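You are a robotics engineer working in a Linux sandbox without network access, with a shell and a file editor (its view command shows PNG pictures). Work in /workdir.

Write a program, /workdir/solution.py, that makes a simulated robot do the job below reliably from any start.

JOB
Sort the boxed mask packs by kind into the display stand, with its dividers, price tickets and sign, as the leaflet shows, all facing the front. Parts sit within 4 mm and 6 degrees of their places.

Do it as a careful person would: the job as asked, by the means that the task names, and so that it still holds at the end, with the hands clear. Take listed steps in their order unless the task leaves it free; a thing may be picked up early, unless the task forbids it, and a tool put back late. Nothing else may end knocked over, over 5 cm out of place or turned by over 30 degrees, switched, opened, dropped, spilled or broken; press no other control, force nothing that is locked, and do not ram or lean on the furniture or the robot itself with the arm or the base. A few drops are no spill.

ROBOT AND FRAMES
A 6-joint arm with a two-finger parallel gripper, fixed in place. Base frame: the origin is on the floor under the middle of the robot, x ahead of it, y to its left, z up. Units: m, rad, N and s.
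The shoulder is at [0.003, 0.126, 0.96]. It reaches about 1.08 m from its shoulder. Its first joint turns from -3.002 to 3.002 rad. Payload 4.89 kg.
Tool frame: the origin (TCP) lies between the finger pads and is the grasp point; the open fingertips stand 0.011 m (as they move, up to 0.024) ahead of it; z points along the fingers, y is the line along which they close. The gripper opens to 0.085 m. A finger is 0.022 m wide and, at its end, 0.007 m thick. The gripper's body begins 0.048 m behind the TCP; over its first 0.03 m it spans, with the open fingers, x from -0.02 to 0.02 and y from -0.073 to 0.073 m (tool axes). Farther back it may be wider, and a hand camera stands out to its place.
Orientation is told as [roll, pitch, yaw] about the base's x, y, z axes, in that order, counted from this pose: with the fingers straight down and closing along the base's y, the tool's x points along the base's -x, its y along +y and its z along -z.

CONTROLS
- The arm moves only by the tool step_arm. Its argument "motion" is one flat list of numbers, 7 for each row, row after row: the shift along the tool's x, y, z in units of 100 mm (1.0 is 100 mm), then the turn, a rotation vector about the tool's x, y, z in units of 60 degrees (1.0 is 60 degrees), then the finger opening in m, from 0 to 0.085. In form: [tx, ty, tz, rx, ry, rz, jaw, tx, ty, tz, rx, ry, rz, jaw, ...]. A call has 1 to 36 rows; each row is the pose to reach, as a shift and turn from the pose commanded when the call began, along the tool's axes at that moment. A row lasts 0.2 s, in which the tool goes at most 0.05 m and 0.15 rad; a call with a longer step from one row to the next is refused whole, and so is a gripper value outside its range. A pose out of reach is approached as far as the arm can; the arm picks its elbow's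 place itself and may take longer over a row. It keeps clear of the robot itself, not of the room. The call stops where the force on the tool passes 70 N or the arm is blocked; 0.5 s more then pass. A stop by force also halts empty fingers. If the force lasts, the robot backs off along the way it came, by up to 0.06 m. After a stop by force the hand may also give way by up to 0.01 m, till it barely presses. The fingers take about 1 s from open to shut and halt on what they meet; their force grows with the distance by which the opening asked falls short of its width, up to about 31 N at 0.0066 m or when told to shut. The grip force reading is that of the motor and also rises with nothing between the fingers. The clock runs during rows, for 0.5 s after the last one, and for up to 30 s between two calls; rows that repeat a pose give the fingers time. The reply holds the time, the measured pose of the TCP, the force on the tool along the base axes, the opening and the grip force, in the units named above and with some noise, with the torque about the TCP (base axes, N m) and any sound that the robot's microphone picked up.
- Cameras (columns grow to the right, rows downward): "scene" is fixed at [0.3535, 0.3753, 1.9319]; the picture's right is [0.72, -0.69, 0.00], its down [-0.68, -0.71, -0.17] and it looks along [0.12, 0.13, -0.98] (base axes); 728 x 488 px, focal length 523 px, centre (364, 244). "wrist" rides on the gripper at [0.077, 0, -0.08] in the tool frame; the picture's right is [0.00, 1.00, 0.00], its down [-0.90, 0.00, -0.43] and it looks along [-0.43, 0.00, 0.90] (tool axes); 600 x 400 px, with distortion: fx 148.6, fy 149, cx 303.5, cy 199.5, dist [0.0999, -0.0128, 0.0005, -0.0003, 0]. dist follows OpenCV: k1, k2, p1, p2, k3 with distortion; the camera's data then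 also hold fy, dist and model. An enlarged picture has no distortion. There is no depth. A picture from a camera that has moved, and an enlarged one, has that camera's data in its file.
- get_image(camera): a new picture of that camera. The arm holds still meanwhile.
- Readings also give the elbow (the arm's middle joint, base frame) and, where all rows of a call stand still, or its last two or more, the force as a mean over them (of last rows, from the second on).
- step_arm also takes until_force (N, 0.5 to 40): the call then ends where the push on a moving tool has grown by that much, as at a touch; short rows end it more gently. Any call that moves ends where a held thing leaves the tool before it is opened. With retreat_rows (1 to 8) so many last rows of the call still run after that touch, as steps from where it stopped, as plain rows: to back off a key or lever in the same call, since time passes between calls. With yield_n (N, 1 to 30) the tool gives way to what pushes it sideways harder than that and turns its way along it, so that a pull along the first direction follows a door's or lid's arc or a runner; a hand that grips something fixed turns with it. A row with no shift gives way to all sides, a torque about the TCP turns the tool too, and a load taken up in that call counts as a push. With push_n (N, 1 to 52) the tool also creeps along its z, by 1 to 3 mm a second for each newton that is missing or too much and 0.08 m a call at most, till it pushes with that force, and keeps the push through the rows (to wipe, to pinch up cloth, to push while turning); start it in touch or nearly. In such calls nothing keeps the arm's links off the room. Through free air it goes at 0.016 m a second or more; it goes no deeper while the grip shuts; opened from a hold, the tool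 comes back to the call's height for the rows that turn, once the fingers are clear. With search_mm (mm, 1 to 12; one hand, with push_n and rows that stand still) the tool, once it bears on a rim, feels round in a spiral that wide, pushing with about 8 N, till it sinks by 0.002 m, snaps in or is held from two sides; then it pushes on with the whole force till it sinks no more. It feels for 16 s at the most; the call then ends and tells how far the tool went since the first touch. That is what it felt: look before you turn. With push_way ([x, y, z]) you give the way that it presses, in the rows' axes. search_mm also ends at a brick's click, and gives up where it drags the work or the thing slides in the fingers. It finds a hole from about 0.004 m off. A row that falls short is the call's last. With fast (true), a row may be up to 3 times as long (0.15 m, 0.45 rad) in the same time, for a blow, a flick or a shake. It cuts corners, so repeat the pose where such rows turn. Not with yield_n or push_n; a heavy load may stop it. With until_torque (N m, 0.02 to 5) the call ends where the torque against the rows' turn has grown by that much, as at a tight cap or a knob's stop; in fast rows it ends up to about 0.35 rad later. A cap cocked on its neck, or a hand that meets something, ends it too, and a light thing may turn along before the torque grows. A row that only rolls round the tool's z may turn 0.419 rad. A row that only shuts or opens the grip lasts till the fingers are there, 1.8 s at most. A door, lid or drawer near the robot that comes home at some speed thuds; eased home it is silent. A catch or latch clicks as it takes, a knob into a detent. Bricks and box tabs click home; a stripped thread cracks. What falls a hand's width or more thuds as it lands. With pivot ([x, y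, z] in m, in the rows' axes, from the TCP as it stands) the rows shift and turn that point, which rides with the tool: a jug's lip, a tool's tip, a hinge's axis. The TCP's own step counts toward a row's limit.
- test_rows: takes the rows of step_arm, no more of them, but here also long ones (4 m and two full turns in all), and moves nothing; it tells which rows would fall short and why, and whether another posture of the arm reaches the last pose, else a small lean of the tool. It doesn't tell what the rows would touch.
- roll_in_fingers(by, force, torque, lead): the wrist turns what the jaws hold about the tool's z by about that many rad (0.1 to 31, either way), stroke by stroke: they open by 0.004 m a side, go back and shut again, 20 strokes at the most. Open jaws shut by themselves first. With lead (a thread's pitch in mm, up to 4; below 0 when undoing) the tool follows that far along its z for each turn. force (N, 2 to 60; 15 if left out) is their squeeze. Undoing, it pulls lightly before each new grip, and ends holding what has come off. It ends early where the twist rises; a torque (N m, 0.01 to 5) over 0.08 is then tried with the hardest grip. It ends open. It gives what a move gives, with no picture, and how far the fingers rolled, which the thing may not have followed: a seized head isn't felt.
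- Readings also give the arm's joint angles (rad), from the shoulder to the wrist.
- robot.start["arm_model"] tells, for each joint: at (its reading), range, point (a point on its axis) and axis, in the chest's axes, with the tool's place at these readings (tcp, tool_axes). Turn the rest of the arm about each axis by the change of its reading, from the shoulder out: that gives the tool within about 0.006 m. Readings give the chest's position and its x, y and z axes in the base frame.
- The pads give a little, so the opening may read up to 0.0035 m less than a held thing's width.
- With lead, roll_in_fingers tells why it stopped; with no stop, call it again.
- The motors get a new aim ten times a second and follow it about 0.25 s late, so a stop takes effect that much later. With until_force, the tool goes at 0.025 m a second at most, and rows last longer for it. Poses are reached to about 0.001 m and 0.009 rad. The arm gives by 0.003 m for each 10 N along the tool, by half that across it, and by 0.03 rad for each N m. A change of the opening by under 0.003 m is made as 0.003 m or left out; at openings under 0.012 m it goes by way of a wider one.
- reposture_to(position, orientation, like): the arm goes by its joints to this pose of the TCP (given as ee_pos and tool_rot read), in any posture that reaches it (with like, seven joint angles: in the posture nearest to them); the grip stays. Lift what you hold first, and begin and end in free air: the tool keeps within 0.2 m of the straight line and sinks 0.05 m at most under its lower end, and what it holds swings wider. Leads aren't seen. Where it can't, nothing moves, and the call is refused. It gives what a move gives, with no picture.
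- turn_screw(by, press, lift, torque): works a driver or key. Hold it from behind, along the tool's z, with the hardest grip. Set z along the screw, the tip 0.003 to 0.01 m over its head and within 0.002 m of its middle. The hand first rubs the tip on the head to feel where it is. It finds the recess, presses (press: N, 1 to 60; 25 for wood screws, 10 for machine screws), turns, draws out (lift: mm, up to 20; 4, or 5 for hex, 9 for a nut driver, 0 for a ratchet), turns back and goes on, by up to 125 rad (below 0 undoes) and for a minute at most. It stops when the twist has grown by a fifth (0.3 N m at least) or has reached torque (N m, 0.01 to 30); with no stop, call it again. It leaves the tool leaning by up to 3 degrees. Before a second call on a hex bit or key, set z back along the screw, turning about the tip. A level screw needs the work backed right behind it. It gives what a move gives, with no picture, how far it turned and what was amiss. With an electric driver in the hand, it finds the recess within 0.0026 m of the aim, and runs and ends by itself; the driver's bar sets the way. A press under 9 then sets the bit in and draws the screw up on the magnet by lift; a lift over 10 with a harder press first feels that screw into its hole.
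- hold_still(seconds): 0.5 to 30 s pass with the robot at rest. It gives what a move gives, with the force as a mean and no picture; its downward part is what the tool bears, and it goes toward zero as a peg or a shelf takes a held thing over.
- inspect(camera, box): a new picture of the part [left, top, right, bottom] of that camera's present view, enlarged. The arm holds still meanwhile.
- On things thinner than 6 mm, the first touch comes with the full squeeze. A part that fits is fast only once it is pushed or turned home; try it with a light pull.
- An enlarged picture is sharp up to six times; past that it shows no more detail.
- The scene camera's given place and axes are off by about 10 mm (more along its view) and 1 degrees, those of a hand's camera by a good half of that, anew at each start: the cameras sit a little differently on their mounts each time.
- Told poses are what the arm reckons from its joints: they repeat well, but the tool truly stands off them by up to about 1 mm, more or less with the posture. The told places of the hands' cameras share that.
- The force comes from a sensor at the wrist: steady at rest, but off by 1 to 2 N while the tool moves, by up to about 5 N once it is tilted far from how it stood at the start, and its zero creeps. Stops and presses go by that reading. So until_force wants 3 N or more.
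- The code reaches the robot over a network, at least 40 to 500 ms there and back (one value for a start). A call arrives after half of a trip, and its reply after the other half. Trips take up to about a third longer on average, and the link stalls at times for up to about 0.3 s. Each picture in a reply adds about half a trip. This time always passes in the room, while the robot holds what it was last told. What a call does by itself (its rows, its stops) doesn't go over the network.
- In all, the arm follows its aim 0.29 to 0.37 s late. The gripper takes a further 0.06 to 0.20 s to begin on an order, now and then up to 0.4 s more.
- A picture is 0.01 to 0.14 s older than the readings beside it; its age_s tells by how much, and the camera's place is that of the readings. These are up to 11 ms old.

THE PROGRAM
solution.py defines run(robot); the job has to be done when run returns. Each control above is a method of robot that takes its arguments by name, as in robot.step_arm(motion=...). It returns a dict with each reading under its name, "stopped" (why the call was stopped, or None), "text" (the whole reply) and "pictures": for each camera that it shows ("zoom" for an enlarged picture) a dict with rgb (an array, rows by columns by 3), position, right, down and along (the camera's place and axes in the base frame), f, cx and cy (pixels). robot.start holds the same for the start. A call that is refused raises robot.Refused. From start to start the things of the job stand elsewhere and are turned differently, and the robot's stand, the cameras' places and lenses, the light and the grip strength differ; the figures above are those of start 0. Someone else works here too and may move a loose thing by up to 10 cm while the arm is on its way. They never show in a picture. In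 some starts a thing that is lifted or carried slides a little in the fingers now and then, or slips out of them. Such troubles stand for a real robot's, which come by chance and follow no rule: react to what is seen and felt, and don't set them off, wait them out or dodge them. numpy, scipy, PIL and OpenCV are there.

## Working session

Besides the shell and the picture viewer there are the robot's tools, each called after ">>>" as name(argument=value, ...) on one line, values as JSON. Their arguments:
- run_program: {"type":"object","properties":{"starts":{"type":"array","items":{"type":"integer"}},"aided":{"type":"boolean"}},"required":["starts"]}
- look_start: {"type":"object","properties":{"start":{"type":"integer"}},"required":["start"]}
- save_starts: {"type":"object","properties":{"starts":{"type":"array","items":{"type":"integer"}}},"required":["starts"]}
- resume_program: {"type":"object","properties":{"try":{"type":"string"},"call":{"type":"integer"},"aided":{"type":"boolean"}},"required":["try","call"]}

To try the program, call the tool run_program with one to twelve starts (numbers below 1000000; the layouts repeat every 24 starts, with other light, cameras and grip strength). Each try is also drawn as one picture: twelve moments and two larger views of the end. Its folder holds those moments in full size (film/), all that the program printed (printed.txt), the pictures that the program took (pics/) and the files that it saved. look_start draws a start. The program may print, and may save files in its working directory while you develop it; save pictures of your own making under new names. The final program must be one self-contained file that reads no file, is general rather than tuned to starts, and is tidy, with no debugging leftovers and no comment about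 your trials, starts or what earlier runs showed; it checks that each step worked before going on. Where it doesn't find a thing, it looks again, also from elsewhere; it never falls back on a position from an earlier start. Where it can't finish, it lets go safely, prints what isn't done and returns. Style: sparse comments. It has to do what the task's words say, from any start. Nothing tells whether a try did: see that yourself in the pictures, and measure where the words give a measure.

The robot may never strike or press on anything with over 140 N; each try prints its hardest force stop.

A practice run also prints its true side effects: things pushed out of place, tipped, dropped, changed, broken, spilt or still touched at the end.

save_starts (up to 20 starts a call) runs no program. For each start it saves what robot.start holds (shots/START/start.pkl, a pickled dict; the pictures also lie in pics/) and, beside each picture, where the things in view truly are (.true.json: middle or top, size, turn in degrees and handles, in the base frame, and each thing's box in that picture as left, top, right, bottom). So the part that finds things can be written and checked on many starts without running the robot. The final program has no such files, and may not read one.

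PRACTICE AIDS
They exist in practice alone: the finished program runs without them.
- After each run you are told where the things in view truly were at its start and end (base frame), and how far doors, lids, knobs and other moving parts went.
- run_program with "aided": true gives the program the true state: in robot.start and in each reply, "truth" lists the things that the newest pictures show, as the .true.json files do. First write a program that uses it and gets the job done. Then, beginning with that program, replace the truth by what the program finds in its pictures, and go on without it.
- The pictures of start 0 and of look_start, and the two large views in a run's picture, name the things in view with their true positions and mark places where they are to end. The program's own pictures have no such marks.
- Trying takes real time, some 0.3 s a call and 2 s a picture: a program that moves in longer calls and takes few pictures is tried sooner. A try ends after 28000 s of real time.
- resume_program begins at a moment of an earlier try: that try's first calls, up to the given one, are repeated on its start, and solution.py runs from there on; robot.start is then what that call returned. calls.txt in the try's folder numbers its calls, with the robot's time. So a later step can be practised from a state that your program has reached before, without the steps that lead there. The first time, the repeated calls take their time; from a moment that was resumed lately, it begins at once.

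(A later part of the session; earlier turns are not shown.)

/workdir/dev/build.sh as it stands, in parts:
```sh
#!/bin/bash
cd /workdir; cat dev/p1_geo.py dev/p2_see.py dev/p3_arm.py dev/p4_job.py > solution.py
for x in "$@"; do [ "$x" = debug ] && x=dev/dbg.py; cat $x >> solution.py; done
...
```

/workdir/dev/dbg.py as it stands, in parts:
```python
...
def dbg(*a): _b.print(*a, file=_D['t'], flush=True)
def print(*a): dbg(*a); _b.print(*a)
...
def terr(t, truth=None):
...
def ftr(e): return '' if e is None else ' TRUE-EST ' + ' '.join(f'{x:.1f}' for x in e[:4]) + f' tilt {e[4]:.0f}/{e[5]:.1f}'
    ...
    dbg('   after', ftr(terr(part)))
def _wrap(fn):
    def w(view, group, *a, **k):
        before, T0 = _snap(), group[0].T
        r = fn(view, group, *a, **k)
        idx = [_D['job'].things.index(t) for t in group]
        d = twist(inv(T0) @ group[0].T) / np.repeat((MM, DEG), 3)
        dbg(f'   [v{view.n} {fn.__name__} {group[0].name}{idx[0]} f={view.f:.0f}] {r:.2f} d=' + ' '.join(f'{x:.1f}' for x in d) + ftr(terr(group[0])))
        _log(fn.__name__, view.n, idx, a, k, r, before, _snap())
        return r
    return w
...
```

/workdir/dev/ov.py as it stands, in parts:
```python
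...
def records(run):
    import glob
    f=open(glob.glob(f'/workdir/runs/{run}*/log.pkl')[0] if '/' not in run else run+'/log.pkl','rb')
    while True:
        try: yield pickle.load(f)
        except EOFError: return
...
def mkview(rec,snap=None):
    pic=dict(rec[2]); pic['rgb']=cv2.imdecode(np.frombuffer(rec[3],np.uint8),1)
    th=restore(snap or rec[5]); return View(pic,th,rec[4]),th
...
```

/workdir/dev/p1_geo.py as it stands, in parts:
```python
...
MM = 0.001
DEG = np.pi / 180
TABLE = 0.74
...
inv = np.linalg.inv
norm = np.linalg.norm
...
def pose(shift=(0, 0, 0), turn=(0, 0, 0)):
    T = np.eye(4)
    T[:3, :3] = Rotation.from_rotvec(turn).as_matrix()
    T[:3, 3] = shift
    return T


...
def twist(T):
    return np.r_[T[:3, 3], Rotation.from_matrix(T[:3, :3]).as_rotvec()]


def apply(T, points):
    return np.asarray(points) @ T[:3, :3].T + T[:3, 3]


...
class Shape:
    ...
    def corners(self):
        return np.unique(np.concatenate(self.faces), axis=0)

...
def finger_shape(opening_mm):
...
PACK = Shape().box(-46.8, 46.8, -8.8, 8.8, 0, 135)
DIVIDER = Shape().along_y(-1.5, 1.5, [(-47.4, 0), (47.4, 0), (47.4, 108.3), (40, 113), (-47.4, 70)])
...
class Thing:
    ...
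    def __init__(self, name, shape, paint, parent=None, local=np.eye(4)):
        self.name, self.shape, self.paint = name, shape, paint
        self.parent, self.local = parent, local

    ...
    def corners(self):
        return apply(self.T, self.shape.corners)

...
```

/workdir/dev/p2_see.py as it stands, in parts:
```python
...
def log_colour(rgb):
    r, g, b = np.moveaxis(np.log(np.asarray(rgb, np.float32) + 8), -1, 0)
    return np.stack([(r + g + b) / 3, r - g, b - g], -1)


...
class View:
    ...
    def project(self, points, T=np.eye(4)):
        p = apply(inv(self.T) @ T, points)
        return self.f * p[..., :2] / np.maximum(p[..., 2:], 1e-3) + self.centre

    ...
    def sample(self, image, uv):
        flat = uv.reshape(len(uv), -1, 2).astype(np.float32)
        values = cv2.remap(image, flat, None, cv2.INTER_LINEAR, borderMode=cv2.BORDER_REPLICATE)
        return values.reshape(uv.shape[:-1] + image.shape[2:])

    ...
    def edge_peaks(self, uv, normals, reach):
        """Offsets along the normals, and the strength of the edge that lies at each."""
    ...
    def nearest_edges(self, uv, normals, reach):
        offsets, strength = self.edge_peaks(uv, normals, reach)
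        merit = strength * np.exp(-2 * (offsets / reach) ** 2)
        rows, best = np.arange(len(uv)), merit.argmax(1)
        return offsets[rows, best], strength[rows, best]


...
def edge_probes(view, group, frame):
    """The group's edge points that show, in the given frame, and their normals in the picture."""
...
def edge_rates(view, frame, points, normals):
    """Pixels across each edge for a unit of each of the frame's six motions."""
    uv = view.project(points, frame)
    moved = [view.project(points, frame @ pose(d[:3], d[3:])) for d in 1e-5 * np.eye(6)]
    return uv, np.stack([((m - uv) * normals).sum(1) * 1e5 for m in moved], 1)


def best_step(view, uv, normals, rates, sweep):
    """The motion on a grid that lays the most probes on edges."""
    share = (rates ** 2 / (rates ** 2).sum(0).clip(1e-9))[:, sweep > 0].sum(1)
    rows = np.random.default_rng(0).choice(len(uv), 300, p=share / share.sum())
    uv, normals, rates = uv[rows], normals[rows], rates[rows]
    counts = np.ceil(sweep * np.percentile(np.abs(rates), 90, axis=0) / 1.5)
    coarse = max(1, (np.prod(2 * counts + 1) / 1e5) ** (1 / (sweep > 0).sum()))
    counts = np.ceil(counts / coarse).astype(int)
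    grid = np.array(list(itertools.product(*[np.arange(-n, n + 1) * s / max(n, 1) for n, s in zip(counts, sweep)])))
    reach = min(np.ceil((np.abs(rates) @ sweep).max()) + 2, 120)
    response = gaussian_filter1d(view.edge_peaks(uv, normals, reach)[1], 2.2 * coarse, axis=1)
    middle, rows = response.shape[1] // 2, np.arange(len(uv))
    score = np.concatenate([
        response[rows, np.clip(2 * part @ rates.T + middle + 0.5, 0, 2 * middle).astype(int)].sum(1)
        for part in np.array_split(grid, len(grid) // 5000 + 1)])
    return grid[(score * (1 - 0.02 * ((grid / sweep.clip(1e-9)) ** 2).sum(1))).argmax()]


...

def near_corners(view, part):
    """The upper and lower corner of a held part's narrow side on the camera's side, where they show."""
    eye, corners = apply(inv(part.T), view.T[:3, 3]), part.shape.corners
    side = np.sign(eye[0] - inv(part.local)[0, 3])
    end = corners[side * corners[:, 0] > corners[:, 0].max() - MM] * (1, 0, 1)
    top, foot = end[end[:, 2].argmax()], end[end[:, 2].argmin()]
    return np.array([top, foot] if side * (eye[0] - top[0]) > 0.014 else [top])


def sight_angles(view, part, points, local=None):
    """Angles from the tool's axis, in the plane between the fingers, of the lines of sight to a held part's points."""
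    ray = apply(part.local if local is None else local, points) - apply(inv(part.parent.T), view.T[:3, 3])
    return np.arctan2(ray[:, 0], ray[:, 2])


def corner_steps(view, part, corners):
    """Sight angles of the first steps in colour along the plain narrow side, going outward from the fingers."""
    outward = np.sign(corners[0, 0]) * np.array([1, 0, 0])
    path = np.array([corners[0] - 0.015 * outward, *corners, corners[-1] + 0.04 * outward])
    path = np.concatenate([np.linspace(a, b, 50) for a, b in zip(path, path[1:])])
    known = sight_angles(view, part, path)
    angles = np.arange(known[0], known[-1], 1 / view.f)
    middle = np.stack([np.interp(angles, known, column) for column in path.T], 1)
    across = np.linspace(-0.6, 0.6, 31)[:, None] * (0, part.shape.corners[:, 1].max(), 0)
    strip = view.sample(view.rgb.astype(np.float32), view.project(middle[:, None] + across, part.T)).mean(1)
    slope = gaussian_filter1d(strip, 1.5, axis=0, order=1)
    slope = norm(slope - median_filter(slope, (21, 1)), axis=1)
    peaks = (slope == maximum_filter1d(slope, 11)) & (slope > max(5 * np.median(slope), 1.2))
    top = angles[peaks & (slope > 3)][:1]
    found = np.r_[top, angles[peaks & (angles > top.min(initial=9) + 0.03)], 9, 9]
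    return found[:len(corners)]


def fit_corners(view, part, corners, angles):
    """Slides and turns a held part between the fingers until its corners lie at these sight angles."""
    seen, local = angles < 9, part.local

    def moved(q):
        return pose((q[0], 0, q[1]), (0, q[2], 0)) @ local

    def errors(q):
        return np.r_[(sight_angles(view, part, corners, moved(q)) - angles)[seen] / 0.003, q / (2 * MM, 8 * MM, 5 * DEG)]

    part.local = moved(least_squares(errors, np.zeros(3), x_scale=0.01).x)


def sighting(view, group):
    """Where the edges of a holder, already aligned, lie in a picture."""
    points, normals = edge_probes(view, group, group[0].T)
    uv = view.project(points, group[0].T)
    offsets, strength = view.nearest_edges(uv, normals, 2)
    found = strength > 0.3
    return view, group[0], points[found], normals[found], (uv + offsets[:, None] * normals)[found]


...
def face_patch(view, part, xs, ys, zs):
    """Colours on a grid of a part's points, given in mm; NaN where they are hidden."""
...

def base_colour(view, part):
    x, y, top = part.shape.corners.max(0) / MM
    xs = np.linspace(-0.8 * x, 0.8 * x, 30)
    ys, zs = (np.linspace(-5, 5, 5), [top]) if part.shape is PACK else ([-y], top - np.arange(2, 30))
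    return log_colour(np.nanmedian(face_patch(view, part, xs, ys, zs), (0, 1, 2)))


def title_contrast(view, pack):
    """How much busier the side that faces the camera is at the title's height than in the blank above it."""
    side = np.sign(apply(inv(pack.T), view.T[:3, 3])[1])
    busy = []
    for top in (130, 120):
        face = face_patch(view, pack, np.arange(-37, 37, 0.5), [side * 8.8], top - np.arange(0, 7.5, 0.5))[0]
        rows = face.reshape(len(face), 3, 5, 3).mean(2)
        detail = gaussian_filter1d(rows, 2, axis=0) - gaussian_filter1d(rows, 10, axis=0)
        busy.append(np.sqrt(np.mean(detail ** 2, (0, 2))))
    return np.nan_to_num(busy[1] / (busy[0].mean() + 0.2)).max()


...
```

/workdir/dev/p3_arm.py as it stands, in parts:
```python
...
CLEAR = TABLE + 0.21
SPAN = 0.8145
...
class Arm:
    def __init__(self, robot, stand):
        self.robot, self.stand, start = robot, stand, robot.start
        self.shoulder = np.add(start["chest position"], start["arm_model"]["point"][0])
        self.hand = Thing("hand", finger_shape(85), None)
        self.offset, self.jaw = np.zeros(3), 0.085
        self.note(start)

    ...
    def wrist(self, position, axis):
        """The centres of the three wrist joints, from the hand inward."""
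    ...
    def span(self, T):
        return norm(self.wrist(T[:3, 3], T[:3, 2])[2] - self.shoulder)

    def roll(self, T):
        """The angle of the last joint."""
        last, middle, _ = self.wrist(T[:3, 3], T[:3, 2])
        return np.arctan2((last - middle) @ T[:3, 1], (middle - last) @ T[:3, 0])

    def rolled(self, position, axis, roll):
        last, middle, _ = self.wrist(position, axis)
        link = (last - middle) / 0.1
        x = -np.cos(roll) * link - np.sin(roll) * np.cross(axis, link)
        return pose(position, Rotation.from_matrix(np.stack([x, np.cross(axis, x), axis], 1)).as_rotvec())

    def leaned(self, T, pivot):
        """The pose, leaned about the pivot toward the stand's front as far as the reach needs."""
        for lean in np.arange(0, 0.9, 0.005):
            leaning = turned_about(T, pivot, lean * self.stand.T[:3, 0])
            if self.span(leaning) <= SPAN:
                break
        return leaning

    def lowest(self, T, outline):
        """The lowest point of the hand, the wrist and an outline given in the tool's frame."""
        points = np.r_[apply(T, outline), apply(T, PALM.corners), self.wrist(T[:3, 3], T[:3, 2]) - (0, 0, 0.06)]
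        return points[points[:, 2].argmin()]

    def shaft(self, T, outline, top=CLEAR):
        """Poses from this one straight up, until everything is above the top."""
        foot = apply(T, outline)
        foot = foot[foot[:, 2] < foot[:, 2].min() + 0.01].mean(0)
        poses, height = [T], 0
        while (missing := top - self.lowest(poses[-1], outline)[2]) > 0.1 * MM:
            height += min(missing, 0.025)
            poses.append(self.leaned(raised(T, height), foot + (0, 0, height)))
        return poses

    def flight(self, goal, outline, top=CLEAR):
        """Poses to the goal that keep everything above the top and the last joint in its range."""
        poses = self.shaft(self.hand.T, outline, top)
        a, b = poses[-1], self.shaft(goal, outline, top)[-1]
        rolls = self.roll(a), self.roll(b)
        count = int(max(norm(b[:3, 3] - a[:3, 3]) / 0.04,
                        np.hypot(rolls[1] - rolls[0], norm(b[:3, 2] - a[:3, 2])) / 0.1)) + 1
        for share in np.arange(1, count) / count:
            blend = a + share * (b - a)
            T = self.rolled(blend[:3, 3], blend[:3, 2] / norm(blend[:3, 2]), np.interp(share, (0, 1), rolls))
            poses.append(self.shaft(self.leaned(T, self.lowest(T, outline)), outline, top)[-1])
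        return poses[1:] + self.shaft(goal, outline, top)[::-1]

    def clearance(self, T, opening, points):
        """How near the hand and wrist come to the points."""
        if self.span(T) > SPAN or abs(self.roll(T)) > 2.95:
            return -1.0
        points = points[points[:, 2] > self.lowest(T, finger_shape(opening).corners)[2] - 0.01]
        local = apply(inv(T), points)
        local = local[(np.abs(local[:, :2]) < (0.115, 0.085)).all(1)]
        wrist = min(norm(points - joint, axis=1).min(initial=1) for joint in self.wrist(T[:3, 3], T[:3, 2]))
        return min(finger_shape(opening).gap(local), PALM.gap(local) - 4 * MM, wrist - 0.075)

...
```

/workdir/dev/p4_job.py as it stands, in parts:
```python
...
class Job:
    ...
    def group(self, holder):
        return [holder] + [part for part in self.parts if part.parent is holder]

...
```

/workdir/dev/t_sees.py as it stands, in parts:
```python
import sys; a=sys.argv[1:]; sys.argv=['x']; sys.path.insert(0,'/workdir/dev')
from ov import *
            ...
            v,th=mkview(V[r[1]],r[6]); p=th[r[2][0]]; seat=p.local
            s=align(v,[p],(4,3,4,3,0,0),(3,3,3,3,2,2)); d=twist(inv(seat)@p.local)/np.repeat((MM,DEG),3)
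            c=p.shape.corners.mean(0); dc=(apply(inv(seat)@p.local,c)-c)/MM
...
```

```bash
cd /workdir && mkdir -p dev/old && cp dev/p*.py dev/dbg.py dev/old/ && python - <<'E'
s=open('dev/p2_see.py').read()
a=s.index('def best_step'); b=s.index('def near_corners')
s=s[:a]+'''def best_step(probes, frame, sweep):
    """The motion on a grid that lays the most probes on edges."""
    chosen = []
    for view, points, normals in probes:
        uv, rates = edge_rates(view, frame, points, normals)
        share = (rates ** 2 / (rates ** 2).sum(0).clip(1e-9))[:, sweep > 0].sum(1) + 1e-9
        rows = np.random.default_rng(0).choice(len(uv), 300 // len(probes), p=share / share.sum())
        chosen.append((view, uv[rows], normals[rows], rates[rows]))
    rates = np.concatenate([rates for *_, rates in chosen])
    counts = np.ceil(sweep * np.percentile(np.abs(rates), 90, axis=0) / 1.5)
    coarse = max(1, (np.prod(2 * counts + 1) / 1e5) ** (1 / (sweep > 0).sum()))
    counts = np.ceil(counts / coarse).astype(int)
    grid = np.array(list(itertools.product(*[np.arange(-n, n + 1) * s / max(n, 1) for n, s in zip(counts, sweep)])))
    reach = min(np.ceil((np.abs(rates) @ sweep).max()) + 2, 120)
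    response = np.concatenate([view.edge_peaks(uv, normals, reach)[1] for view, uv, normals, _ in chosen])
    response = gaussian_filter1d(response, 2.2 * coarse, axis=1)
    middle, rows = response.shape[1] // 2, np.arange(len(rates))
    score = np.concatenate([
        response[rows, np.clip(2 * part @ rates.T + middle + 0.5, 0, 2 * middle).astype(int)].sum(1)
        for part in np.array_split(grid, len(grid) // 5000 + 1)])
    return grid[(score * (1 - 0.02 * ((grid / sweep.clip(1e-9)) ** 2).sum(1))).argmax()]


def align(views, group, sweep, slack, pivot=np.eye(4)):
    """Moves group[0] so that the group's edges lie on the pictures'; gives the share that do.

    sweep (how far to search) and slack (how far to trust the old pose) are in mm and degrees,
    along and about the axes of the pivot, a frame given in the thing's own.
    """
    units = np.repeat((MM, DEG), 3)
    sweep, slack = units * sweep, units * slack
    thing, start, free = group[0], group[0].T @ pivot, slack > 0

    def showing():
        probes = [(view, *edge_probes(view, group, thing.T @ pivot)) for view in views]
        return [probe for probe in probes if len(probe[1]) >= 12]

    if not (probes := showing()):
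        return 0.0
    step = best_step(probes, start, sweep)
    thing.T = start @ pose(step[:3], step[3:]) @ inv(pivot)
    if not (probes := showing()):
        return 0.0
    for reach in (4, 3, 2.5, 2, 2):
        found = []
        for view, points, normals in probes:
            uv, rates = edge_rates(view, thing.T @ pivot, points, normals)
            found.append((rates, *view.nearest_edges(uv, normals, reach)))
        rates, offsets, strength = map(np.concatenate, zip(*found))
        weighted = rates[:, free].T * strength / (1 + (3 * offsets / reach) ** 2)
        prior = slack[free] ** -2
        step[free] += np.linalg.solve(weighted @ rates[:, free] + np.diag(prior),
                                      weighted @ offsets - prior * step[free])
        thing.T = start @ pose(step[:3], step[3:]) @ inv(pivot)
    weights = rates[:, sweep > 0] ** 2
    return float((((strength > 0) & (np.abs(offsets) < 1.5)) @ weights / weights.sum(0).clip(1e-9)).min())


'''+s[b:]
a=s.index('def corner_steps'); b=s.index('def fit_corners')
s=s[:a]+'''def corner_steps(views, part, corners):
    """Sight angles of the first steps in colour along the plain narrow side, going outward from the fingers."""
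    outward = np.sign(corners[0, 0]) * np.array([1, 0, 0])
    path = np.array([corners[0] - 0.02 * outward, *corners, corners[-1] + 0.04 * outward])
    path = np.concatenate([np.linspace(a, b, 50) for a, b in zip(path, path[1:])])
    known = sight_angles(views[0], part, path)
    angles = np.arange(known[0], known[-1], 1 / views[0].f)
    middle = np.stack([np.interp(angles, known, column) for column in path.T], 1)
    across = np.linspace(-0.4, 0.4, 21)[:, None] * (0, part.shape.corners[:, 1].max(), 0)
    found = []
    for veer in np.linspace(-1.5, 1.5, 7):
        line = middle + np.linspace(0.3, 1, len(middle))[:, None] * (0, veer * MM, 0)
        slopes = []
        for view in views:
            strip = view.sample(view.rgb.astype(np.float32), view.project(line[:, None] + across, part.T)).mean(1)
            slope = gaussian_filter1d(strip, 1.5, axis=0, order=1)
            slopes.append(norm(slope - median_filter(slope, (21, 1)), axis=1))
        slope = np.max(slopes, 0)
        peaks = (slope == maximum_filter1d(slope, 11)) & (slope > max(4 * np.median(slopes), 2.5))
        top = angles[peaks][:1]
        found.append(np.r_[top, angles[peaks & (angles > top.min(initial=9) + 0.03)], 9, 9][:2])
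    tops, feet = np.sort(found, 0).T
    return np.array([tops[3], feet[-2]])[:len(corners)]


'''+s[b:]
a=s.index('def base_colour'); b=s.index('def title_contrast')
s=s[:a]+'''def base_colour(view, part):
    """The colour of a pack's top, or of a thin part's upper face."""
    x, y, top = part.shape.corners.max(0) / MM
    xs, ys, zs = np.linspace(-0.8 * x, 0.8 * x, 30), np.linspace(-5, 5, 5), [top]
    if part.shape is not PACK:
        ys = [y * np.sign(apply(inv(part.T), view.T[:3, 3])[1])]
        zs = (70 if part.shape is DIVIDER else top) - np.arange(2, 30)
    colours = face_patch(view, part, xs, ys, zs).reshape(-1, 3)
    colours = colours[~np.isnan(colours[:, 0])]
    return log_colour(np.median(colours, 0) if len(colours) else (0, 0, 0))


'''+s[b:]
open('dev/p2_see.py','w').write(s)

s=open('dev/p3_arm.py').read()
s=s.replace("self.offset, self.jaw = np.zeros(3), 0.085","self.offset, self.jaw, self.top = np.zeros(3), 0.085, CLEAR")
s=s.replace('''    def roll(self, T):''','''    def cramped(self, T):
        """Whether the wrist is so near the shoulder that the arm would meet the robot's body."""
        x, y, z = self.wrist(T[:3, 3], T[:3, 2])[2] - self.shoulder
        return np.hypot(x, y) < np.interp(z, (-0.25, -0.08, 0.15, 0.3), (0.34, 0.185, 0.185, 0.265))

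    def roll(self, T):''')
s=s.replace('''    def lowest(self, T, outline):''','''    def roomy(self, T):
        """The pose, shifted away from the robot as far as the arm needs."""
        while self.cramped(T) and norm(T[:2, 3]) < 0.7:
            T = pose(0.01 * T[:3, 3] * (1, 1, 0) / norm(T[:2, 3])) @ T
        return T

    def lowest(self, T, outline):''')
s=s.replace('''    def shaft(self, T, outline, top=CLEAR):''','''    def shaft(self, T, outline, top=None):''')
s=s.replace("while (missing := top - self.lowest","while (missing := (top or self.top) - self.lowest")
a=s.index('    def flight'); b=s.index('    def clearance')
s=s[:a]+'''    def flight(self, goal, outline):
        """Poses to the goal that keep everything above the top and the last joint in its range."""
        up, down = self.shaft(self.hand.T, outline), self.shaft(goal, outline)[::-1]
        a, b, across = up[-1], down[0], []
        rolls = self.roll(a), self.roll(b)
        count = int(max(norm(b[:3, 3] - a[:3, 3]) / 0.04,
                        np.hypot(rolls[1] - rolls[0], norm(b[:3, 2] - a[:3, 2])) / 0.1)) + 1
        for share in np.arange(1, count) / count:
            blend = a + share * (b - a)
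            T = self.roomy(pose(blend[:3, 3], twist(a)[3:]) if share == 0 else blend)
            T = self.rolled(T[:3, 3], T[:3, 2] / norm(T[:3, 2]), np.interp(share, (0, 1), rolls))
            across.append(self.shaft(self.leaned(T, self.lowest(T, outline)), outline)[-1])
        return up[1:] + across + down

'''.replace('''            blend = a + share * (b - a)
            T = self.roomy(pose(blend[:3, 3], twist(a)[3:]) if share == 0 else blend)
''','''            T = self.roomy(a + share * (b - a))
''')+s[b:]
s=s.replace('''        if self.span(T) > SPAN or abs(self.roll(T)) > 2.95:
            return -1.0
        points = points[points[:, 2] > self.lowest(T, finger_shape(opening).corners)[2] - 0.01]
''','''        lowest = self.lowest(T, finger_shape(opening).corners)[2]
        if self.span(T) > SPAN or self.cramped(T) or abs(self.roll(T)) > 2.95 or lowest < TABLE:
            return -1.0
        points = points[points[:, 2] > lowest - 0.01]
''')
open('dev/p3_arm.py','w').write(s)
s=open('dev/p1_geo.py').read()
s=s.replace("self.name, self.shape, self.paint = name, shape, paint\n","self.name, self.shape, self.paint, self.colour = name, shape, paint, None\n")
open('dev/p1_geo.py','w').write(s)
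E
sed -i 's/align(v,\[p\]/align([v],[p]/g' dev/t_sees.py
cat > dev/t_hold.py <<'E'
import sys; a=sys.argv[1:]; sys.argv=['x']; sys.path.insert(0,'/workdir/dev')
from ov import *
src=open('/workdir/dev/dbg.py').read(); _D={}; exec(src[src.index('_TN ='):src.index('def _wrap')].split('_sc =')[0])
for run in a:
    truth=None; prev=None
    for r in records(run):
        if r[0]=='call': truth=r[4].get('truth')
        if r[0]=='view':
            v,th=mkview(r); held=[t for t in th if t.parent is th[0]]
            if not held or held[0].name=='ticket' or v.f<430: prev=None; continue
            vs=[v]
            if prev is not None: prev.T=v.T; vs.append(prev)
            prev=v
            p=held[0]; c=near_corners(v,p); ex=sight_angles(v,p,c); got=corner_steps(vs,p,c); e0=terr(p,truth)
            fit_corners(v,p,c,got); print(run[-2:],r[1],len(vs),p.name,p.paint,f'f={v.f:.0f}',np.round((got-ex)*1000),ftr(e0)[9:],'->',ftr(terr(p,truth))[9:])
E
python dev/t_hold.py 015_start3 015_start9 014_start1 014_start2 | cut -c1-150 | head -50
```

```text
t3 23 1 pack cloth f=505 [ 4. 66.]  -3.0 -0.6 -2.1 -0.3 tilt 2/0.5 ->  4.1 -0.6 3.0 -0.3 tilt 2/6.3
t3 24 2 pack cloth f=505 [ 4. 27.]  -3.2 -0.8 -1.8 -0.3 tilt 2/0.5 ->  -0.3 -0.8 0.4 -0.3 tilt 2/2.8
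t3 26 1 pack cloth f=514 [-65.  26.]  -2.0 -0.9 0.7 0.3 tilt 4/0.4 ->  1.1 -0.9 -6.3 0.3 tilt 4/3.8
t3 27 2 pack cloth f=514 [-65.  26.]  -1.3 -0.6 0.5 0.2 tilt 4/0.4 ->  1.9 -0.6 -6.5 0.2 tilt 4/3.8
t9 34 1 pack kids f=431 [3.]  -1.6 0.5 -0.5 0.6 tilt 1/0.5 ->  -1.6 0.5 0.0 0.6 tilt 1/0.4
t1 14 1 divider divider f=743 [-4. -5.]  0.0 -1.2 -0.7 0.5 tilt 1/0.4 ->  -0.3 -1.2 -1.5 0.5 tilt 1/0.2
t1 18 1 divider divider f=742 [ 5. -1.]  -0.3 -0.6 -1.2 -0.3 tilt 1/0.5 ->  -0.3 -0.6 -0.5 -0.3 tilt 1/0.2
t1 19 2 divider divider f=742 [-123. -180.]  -0.8 -1.1 -28.9 -0.3 tilt 1/0.5 ->  -22.7 -1.1 -49.6 -0.3 tilt 1/14.9
t1 20 2 divider divider f=734 [-124.  -81.]  -0.5 -1.1 -29.4 -0.3 tilt 0/0.2 ->  -7.8 -1.1 -49.3 -0.3 tilt 0/4.1
t1 21 2 divider divider f=734 [-115.  -81.]  -0.2 -1.1 -29.0 -0.3 tilt 1/0.4 ->  -7.7 -1.1 -47.9 -0.3 tilt 1/4.0
t2 14 1 divider divider f=725 [ 5. -3.]  1.0 0.1 -0.9 0.4 tilt 0/0.0 ->  0.8 0.1 -0.2 0.4 tilt 0/0.7
t2 18 1 divider divider f=734 [ 6. -3.]  1.0 -0.1 -0.7 0.4 tilt 0/0.3 ->  0.8 -0.1 0.1 0.4 tilt 0/0.5
t2 22 1 divider divider f=734 [-2. -3.]  1.0 -0.2 -0.5 0.2 tilt 0/0.2 ->  0.8 -0.2 -0.9 0.2 tilt 0/0.4
t2 30 1 pack cloth f=664 [-13.  -3.]  0.8 1.0 0.4 179.7 tilt 0/0.4 ->  0.4 1.0 -1.6 179.7 tilt 0/0.4
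t2 31 2 pack cloth f=589 [  0. -68.]  7.3 1.4 3.2 179.4 tilt 7/0.3 ->  0.1 1.4 -0.9 179.4 tilt 7/5.7
t2 35 1 pack cloth f=664 [-9. 25.]  0.0 1.1 0.5 -0.5 tilt 1/0.6 ->  2.7 1.1 0.6 -0.5 tilt 1/2.9
t2 36 2 pack cloth f=617 [  1. -44.]  4.5 0.9 0.1 -0.5 tilt 5/0.1 ->  -0.3 0.9 -2.4 -0.5 tilt 5/3.9
t2 40 1 pack kids f=672 [-3.  1.]  0.2 1.2 0.6 179.3 tilt 0/0.2 ->  0.2 1.2 0.3 179.3 tilt 0/0.4
t2 44 1 pack kids f=860 [-5.]  0.1 1.5 0.4 0.4 tilt 0/0.3 ->  -0.0 1.5 -0.4 0.4 tilt 0/0.5
t2 45 2 pack kids f=830 [-5.]  -3.3 0.6 0.2 -0.4 tilt 3/0.1 ->  -3.4 0.6 -0.6 -0.4 tilt 3/0.3
t2 46 2 pack kids f=842 [-11.]  -6.0 0.8 0.4 -0.6 tilt 5/0.3 ->  -6.3 0.8 -1.2 -0.6 tilt 5/0.1
t2 47 2 pack kids f=842 [0.]  -8.0 0.8 0.0 -0.2 tilt 7/0.2 ->  -8.0 0.8 0.1 -0.2 tilt 7/0.2
```

```bash
cd /workdir && python dev/ov.py 014_start1 tmp/a.png 2 0.8 18b 20b && python dev/ov.py 014_start2 tmp/b.png 2 0.8 44b 47b && python -c "
import cv2,numpy as np
a,b=cv2.imread('tmp/a.png'),cv2.imread('tmp/b.png'); cv2.imwrite('tmp/a.png',np.vstack([a,b]))"
```

```text
(no output)
```

View /workdir/tmp/a.png

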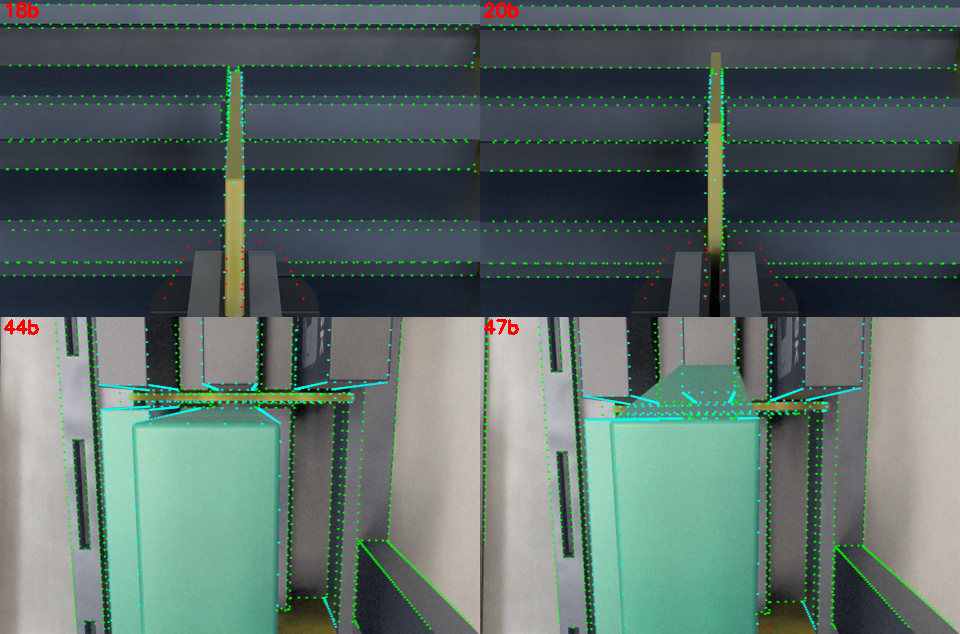

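```bash
cd /workdir && python - <<'E'
s=open('dev/p2_see.py').read()
a=s.index('def near_corners'); b=s.index('def sighting')
s=s[:a]+'''def near_corners(part):
    """The upper and lower corner of a held part's narrow side on the camera's side."""
    corners = part.shape.corners
    end = corners[np.sign(part.local[0, 0]) * corners[:, 0] > corners[:, 0].max() - MM] * (1, 0, 1)
    return end[[end[:, 2].argmax(), end[:, 2].argmin()]]


def sight_angles(view, part, points, local=None):
    """Angles from the tool's axis, in the plane between the fingers, of the lines of sight to a held part's points."""
    ray = apply(part.local if local is None else local, points) - apply(inv(part.parent.T), view.T[:3, 3])
    return np.arctan2(ray[:, 0], ray[:, 2])


def corner_angles(views, part):
    """Sight angles of a held part's near corners: the first two steps in colour, going outward from the fingers.

    The views differ only in their background. An angle is infinite where its corner doesn't show.
    """
    top, foot = near_corners(part)
    outward = np.sign(top[0]) * np.array([MM, 0, 0])
    while np.diff(sight_angles(views[0], part, [top, foot])) < 0.05:
        foot = foot + 2 * outward
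    path = np.concatenate([np.linspace(top - 10 * outward, top, 50), np.linspace(top, foot, 50),
                           np.linspace(foot, foot + 40 * outward, 50)])
    known = sight_angles(views[0], part, path)
    angles = np.arange(known[0], known[-1], 1 / views[0].f)
    middle = np.stack([np.interp(angles, known, column) for column in path.T], 1)
    across = np.linspace(-0.4, 0.4, 21)[:, None] * (0, part.shape.corners[:, 1].max(), 0)
    found = []
    for veer in np.linspace(-1.5, 1.5, 7):
        line = middle + np.linspace(0.3, 1, len(middle))[:, None] * (0, veer * MM, 0)
        strips = np.array([view.sample(view.rgb.astype(np.float32), view.project(line[:, None] + across, part.T)).mean(1)
                           for view in views])
        slopes = gaussian_filter1d(strips, 1.5, axis=1, order=1)
        slopes = norm(slopes - median_filter(slopes, (1, 21, 1)), axis=2)
        slope = slopes.max(0)
        steps = np.flatnonzero((slope == maximum_filter1d(slope, 11)) & (slope > max(4 * np.median(slopes), 2.5)))
        changing = np.ptp(np.log(strips + 8), axis=0).max(1)
        if len(steps) and changing[steps[0] + 4:steps[0] + 14].mean() > 0.25:
            steps = steps[:1]
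        found.append(np.r_[angles[steps], -np.inf, -np.inf][:2])
    tops, feet = np.sort(found, 0).T
    return np.array([tops[3], feet[-2]])


def fit_corners(view, part, angles):
    """Slides and turns a held part between the fingers until its near corners lie at these sight angles."""
    corners, local = near_corners(part), part.local

    def moved(q):
        return pose((q[0], 0, q[1]), (0, q[2], 0)) @ local

    def errors(q):
        return np.r_[(sight_angles(view, part, corners, moved(q)) - angles) / 0.003, q / (2 * MM, 8 * MM, 5 * DEG)]

    part.local = moved(least_squares(errors, np.zeros(3), x_scale=0.01).x)


'''+s[b:]
open('dev/p2_see.py','w').write(s)
s=open('dev/t_hold.py').read()
s=s.replace("c=near_corners(v,p); ex=sight_angles(v,p,c); got=corner_steps(vs,p,c)","c=near_corners(p); ex=sight_angles(v,p,c); got=corner_angles(vs,p)").replace("fit_corners(v,p,c,got);","np.isfinite(got).all() and fit_corners(v,p,got);")
open('dev/t_hold.py','w').write(s)
s=open('dev/p1_geo.py').read()
s=s.replace("self.name, self.shape, self.paint, self.colour = name, shape, paint, None\n        self.parent, self.local = parent, local\n","self.name, self.shape, self.paint = name, shape, paint\n        self.parent, self.local, self.colour = parent, local, None\n")
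open('dev/p1_geo.py','w').write(s)
E
python dev/t_hold.py 015_start3 015_start9 014_start1 014_start2 | cut -c1-150 | grep " 2 pack\| 2 div"
```

```text
t3 24 2 pack cloth f=505 [ 4. 25.]  -3.2 -0.8 -1.8 -0.3 tilt 2/0.5 ->  -0.5 -0.8 0.3 -0.3 tilt 2/2.6
t3 27 2 pack cloth f=514 [-64.  27.]  -1.3 -0.6 0.5 0.2 tilt 4/0.4 ->  2.0 -0.6 -6.3 0.2 tilt 4/3.8
t1 19 2 divider divider f=742 [ -1. -inf]  -0.8 -1.1 -28.9 -0.3 tilt 1/0.5 ->  -0.8 -1.1 -28.9 -0.3 tilt 1/0.5
t1 20 2 divider divider f=734 [97. 34.]  -0.5 -1.1 -29.4 -0.3 tilt 0/0.2 ->  2.2 -1.1 -11.8 -0.3 tilt 0/1.4
t1 21 2 divider divider f=734 [97. 36.]  -0.2 -1.1 -29.0 -0.3 tilt 1/0.4 ->  2.6 -1.1 -11.4 -0.3 tilt 1/0.8
t2 31 2 pack cloth f=589 [ -1. -inf]  7.3 1.4 3.2 179.4 tilt 7/0.3 ->  7.3 1.4 3.2 179.4 tilt 7/0.3
t2 36 2 pack cloth f=617 [ -0. -inf]  4.5 0.9 0.1 -0.5 tilt 5/0.1 ->  4.5 0.9 0.1 -0.5 tilt 5/0.1
t2 45 2 pack kids f=830 [ -5. -inf]  -3.3 0.6 0.2 -0.4 tilt 3/0.1 ->  -3.3 0.6 0.2 -0.4 tilt 3/0.1
t2 46 2 pack kids f=842 [-11. -inf]  -6.0 0.8 0.4 -0.6 tilt 5/0.3 ->  -6.0 0.8 0.4 -0.6 tilt 5/0.3
t2 47 2 pack kids f=842 [ -7. -inf]  -8.0 0.8 0.0 -0.2 tilt 7/0.2 ->  -8.0 0.8 0.0 -0.2 tilt 7/0.2
```

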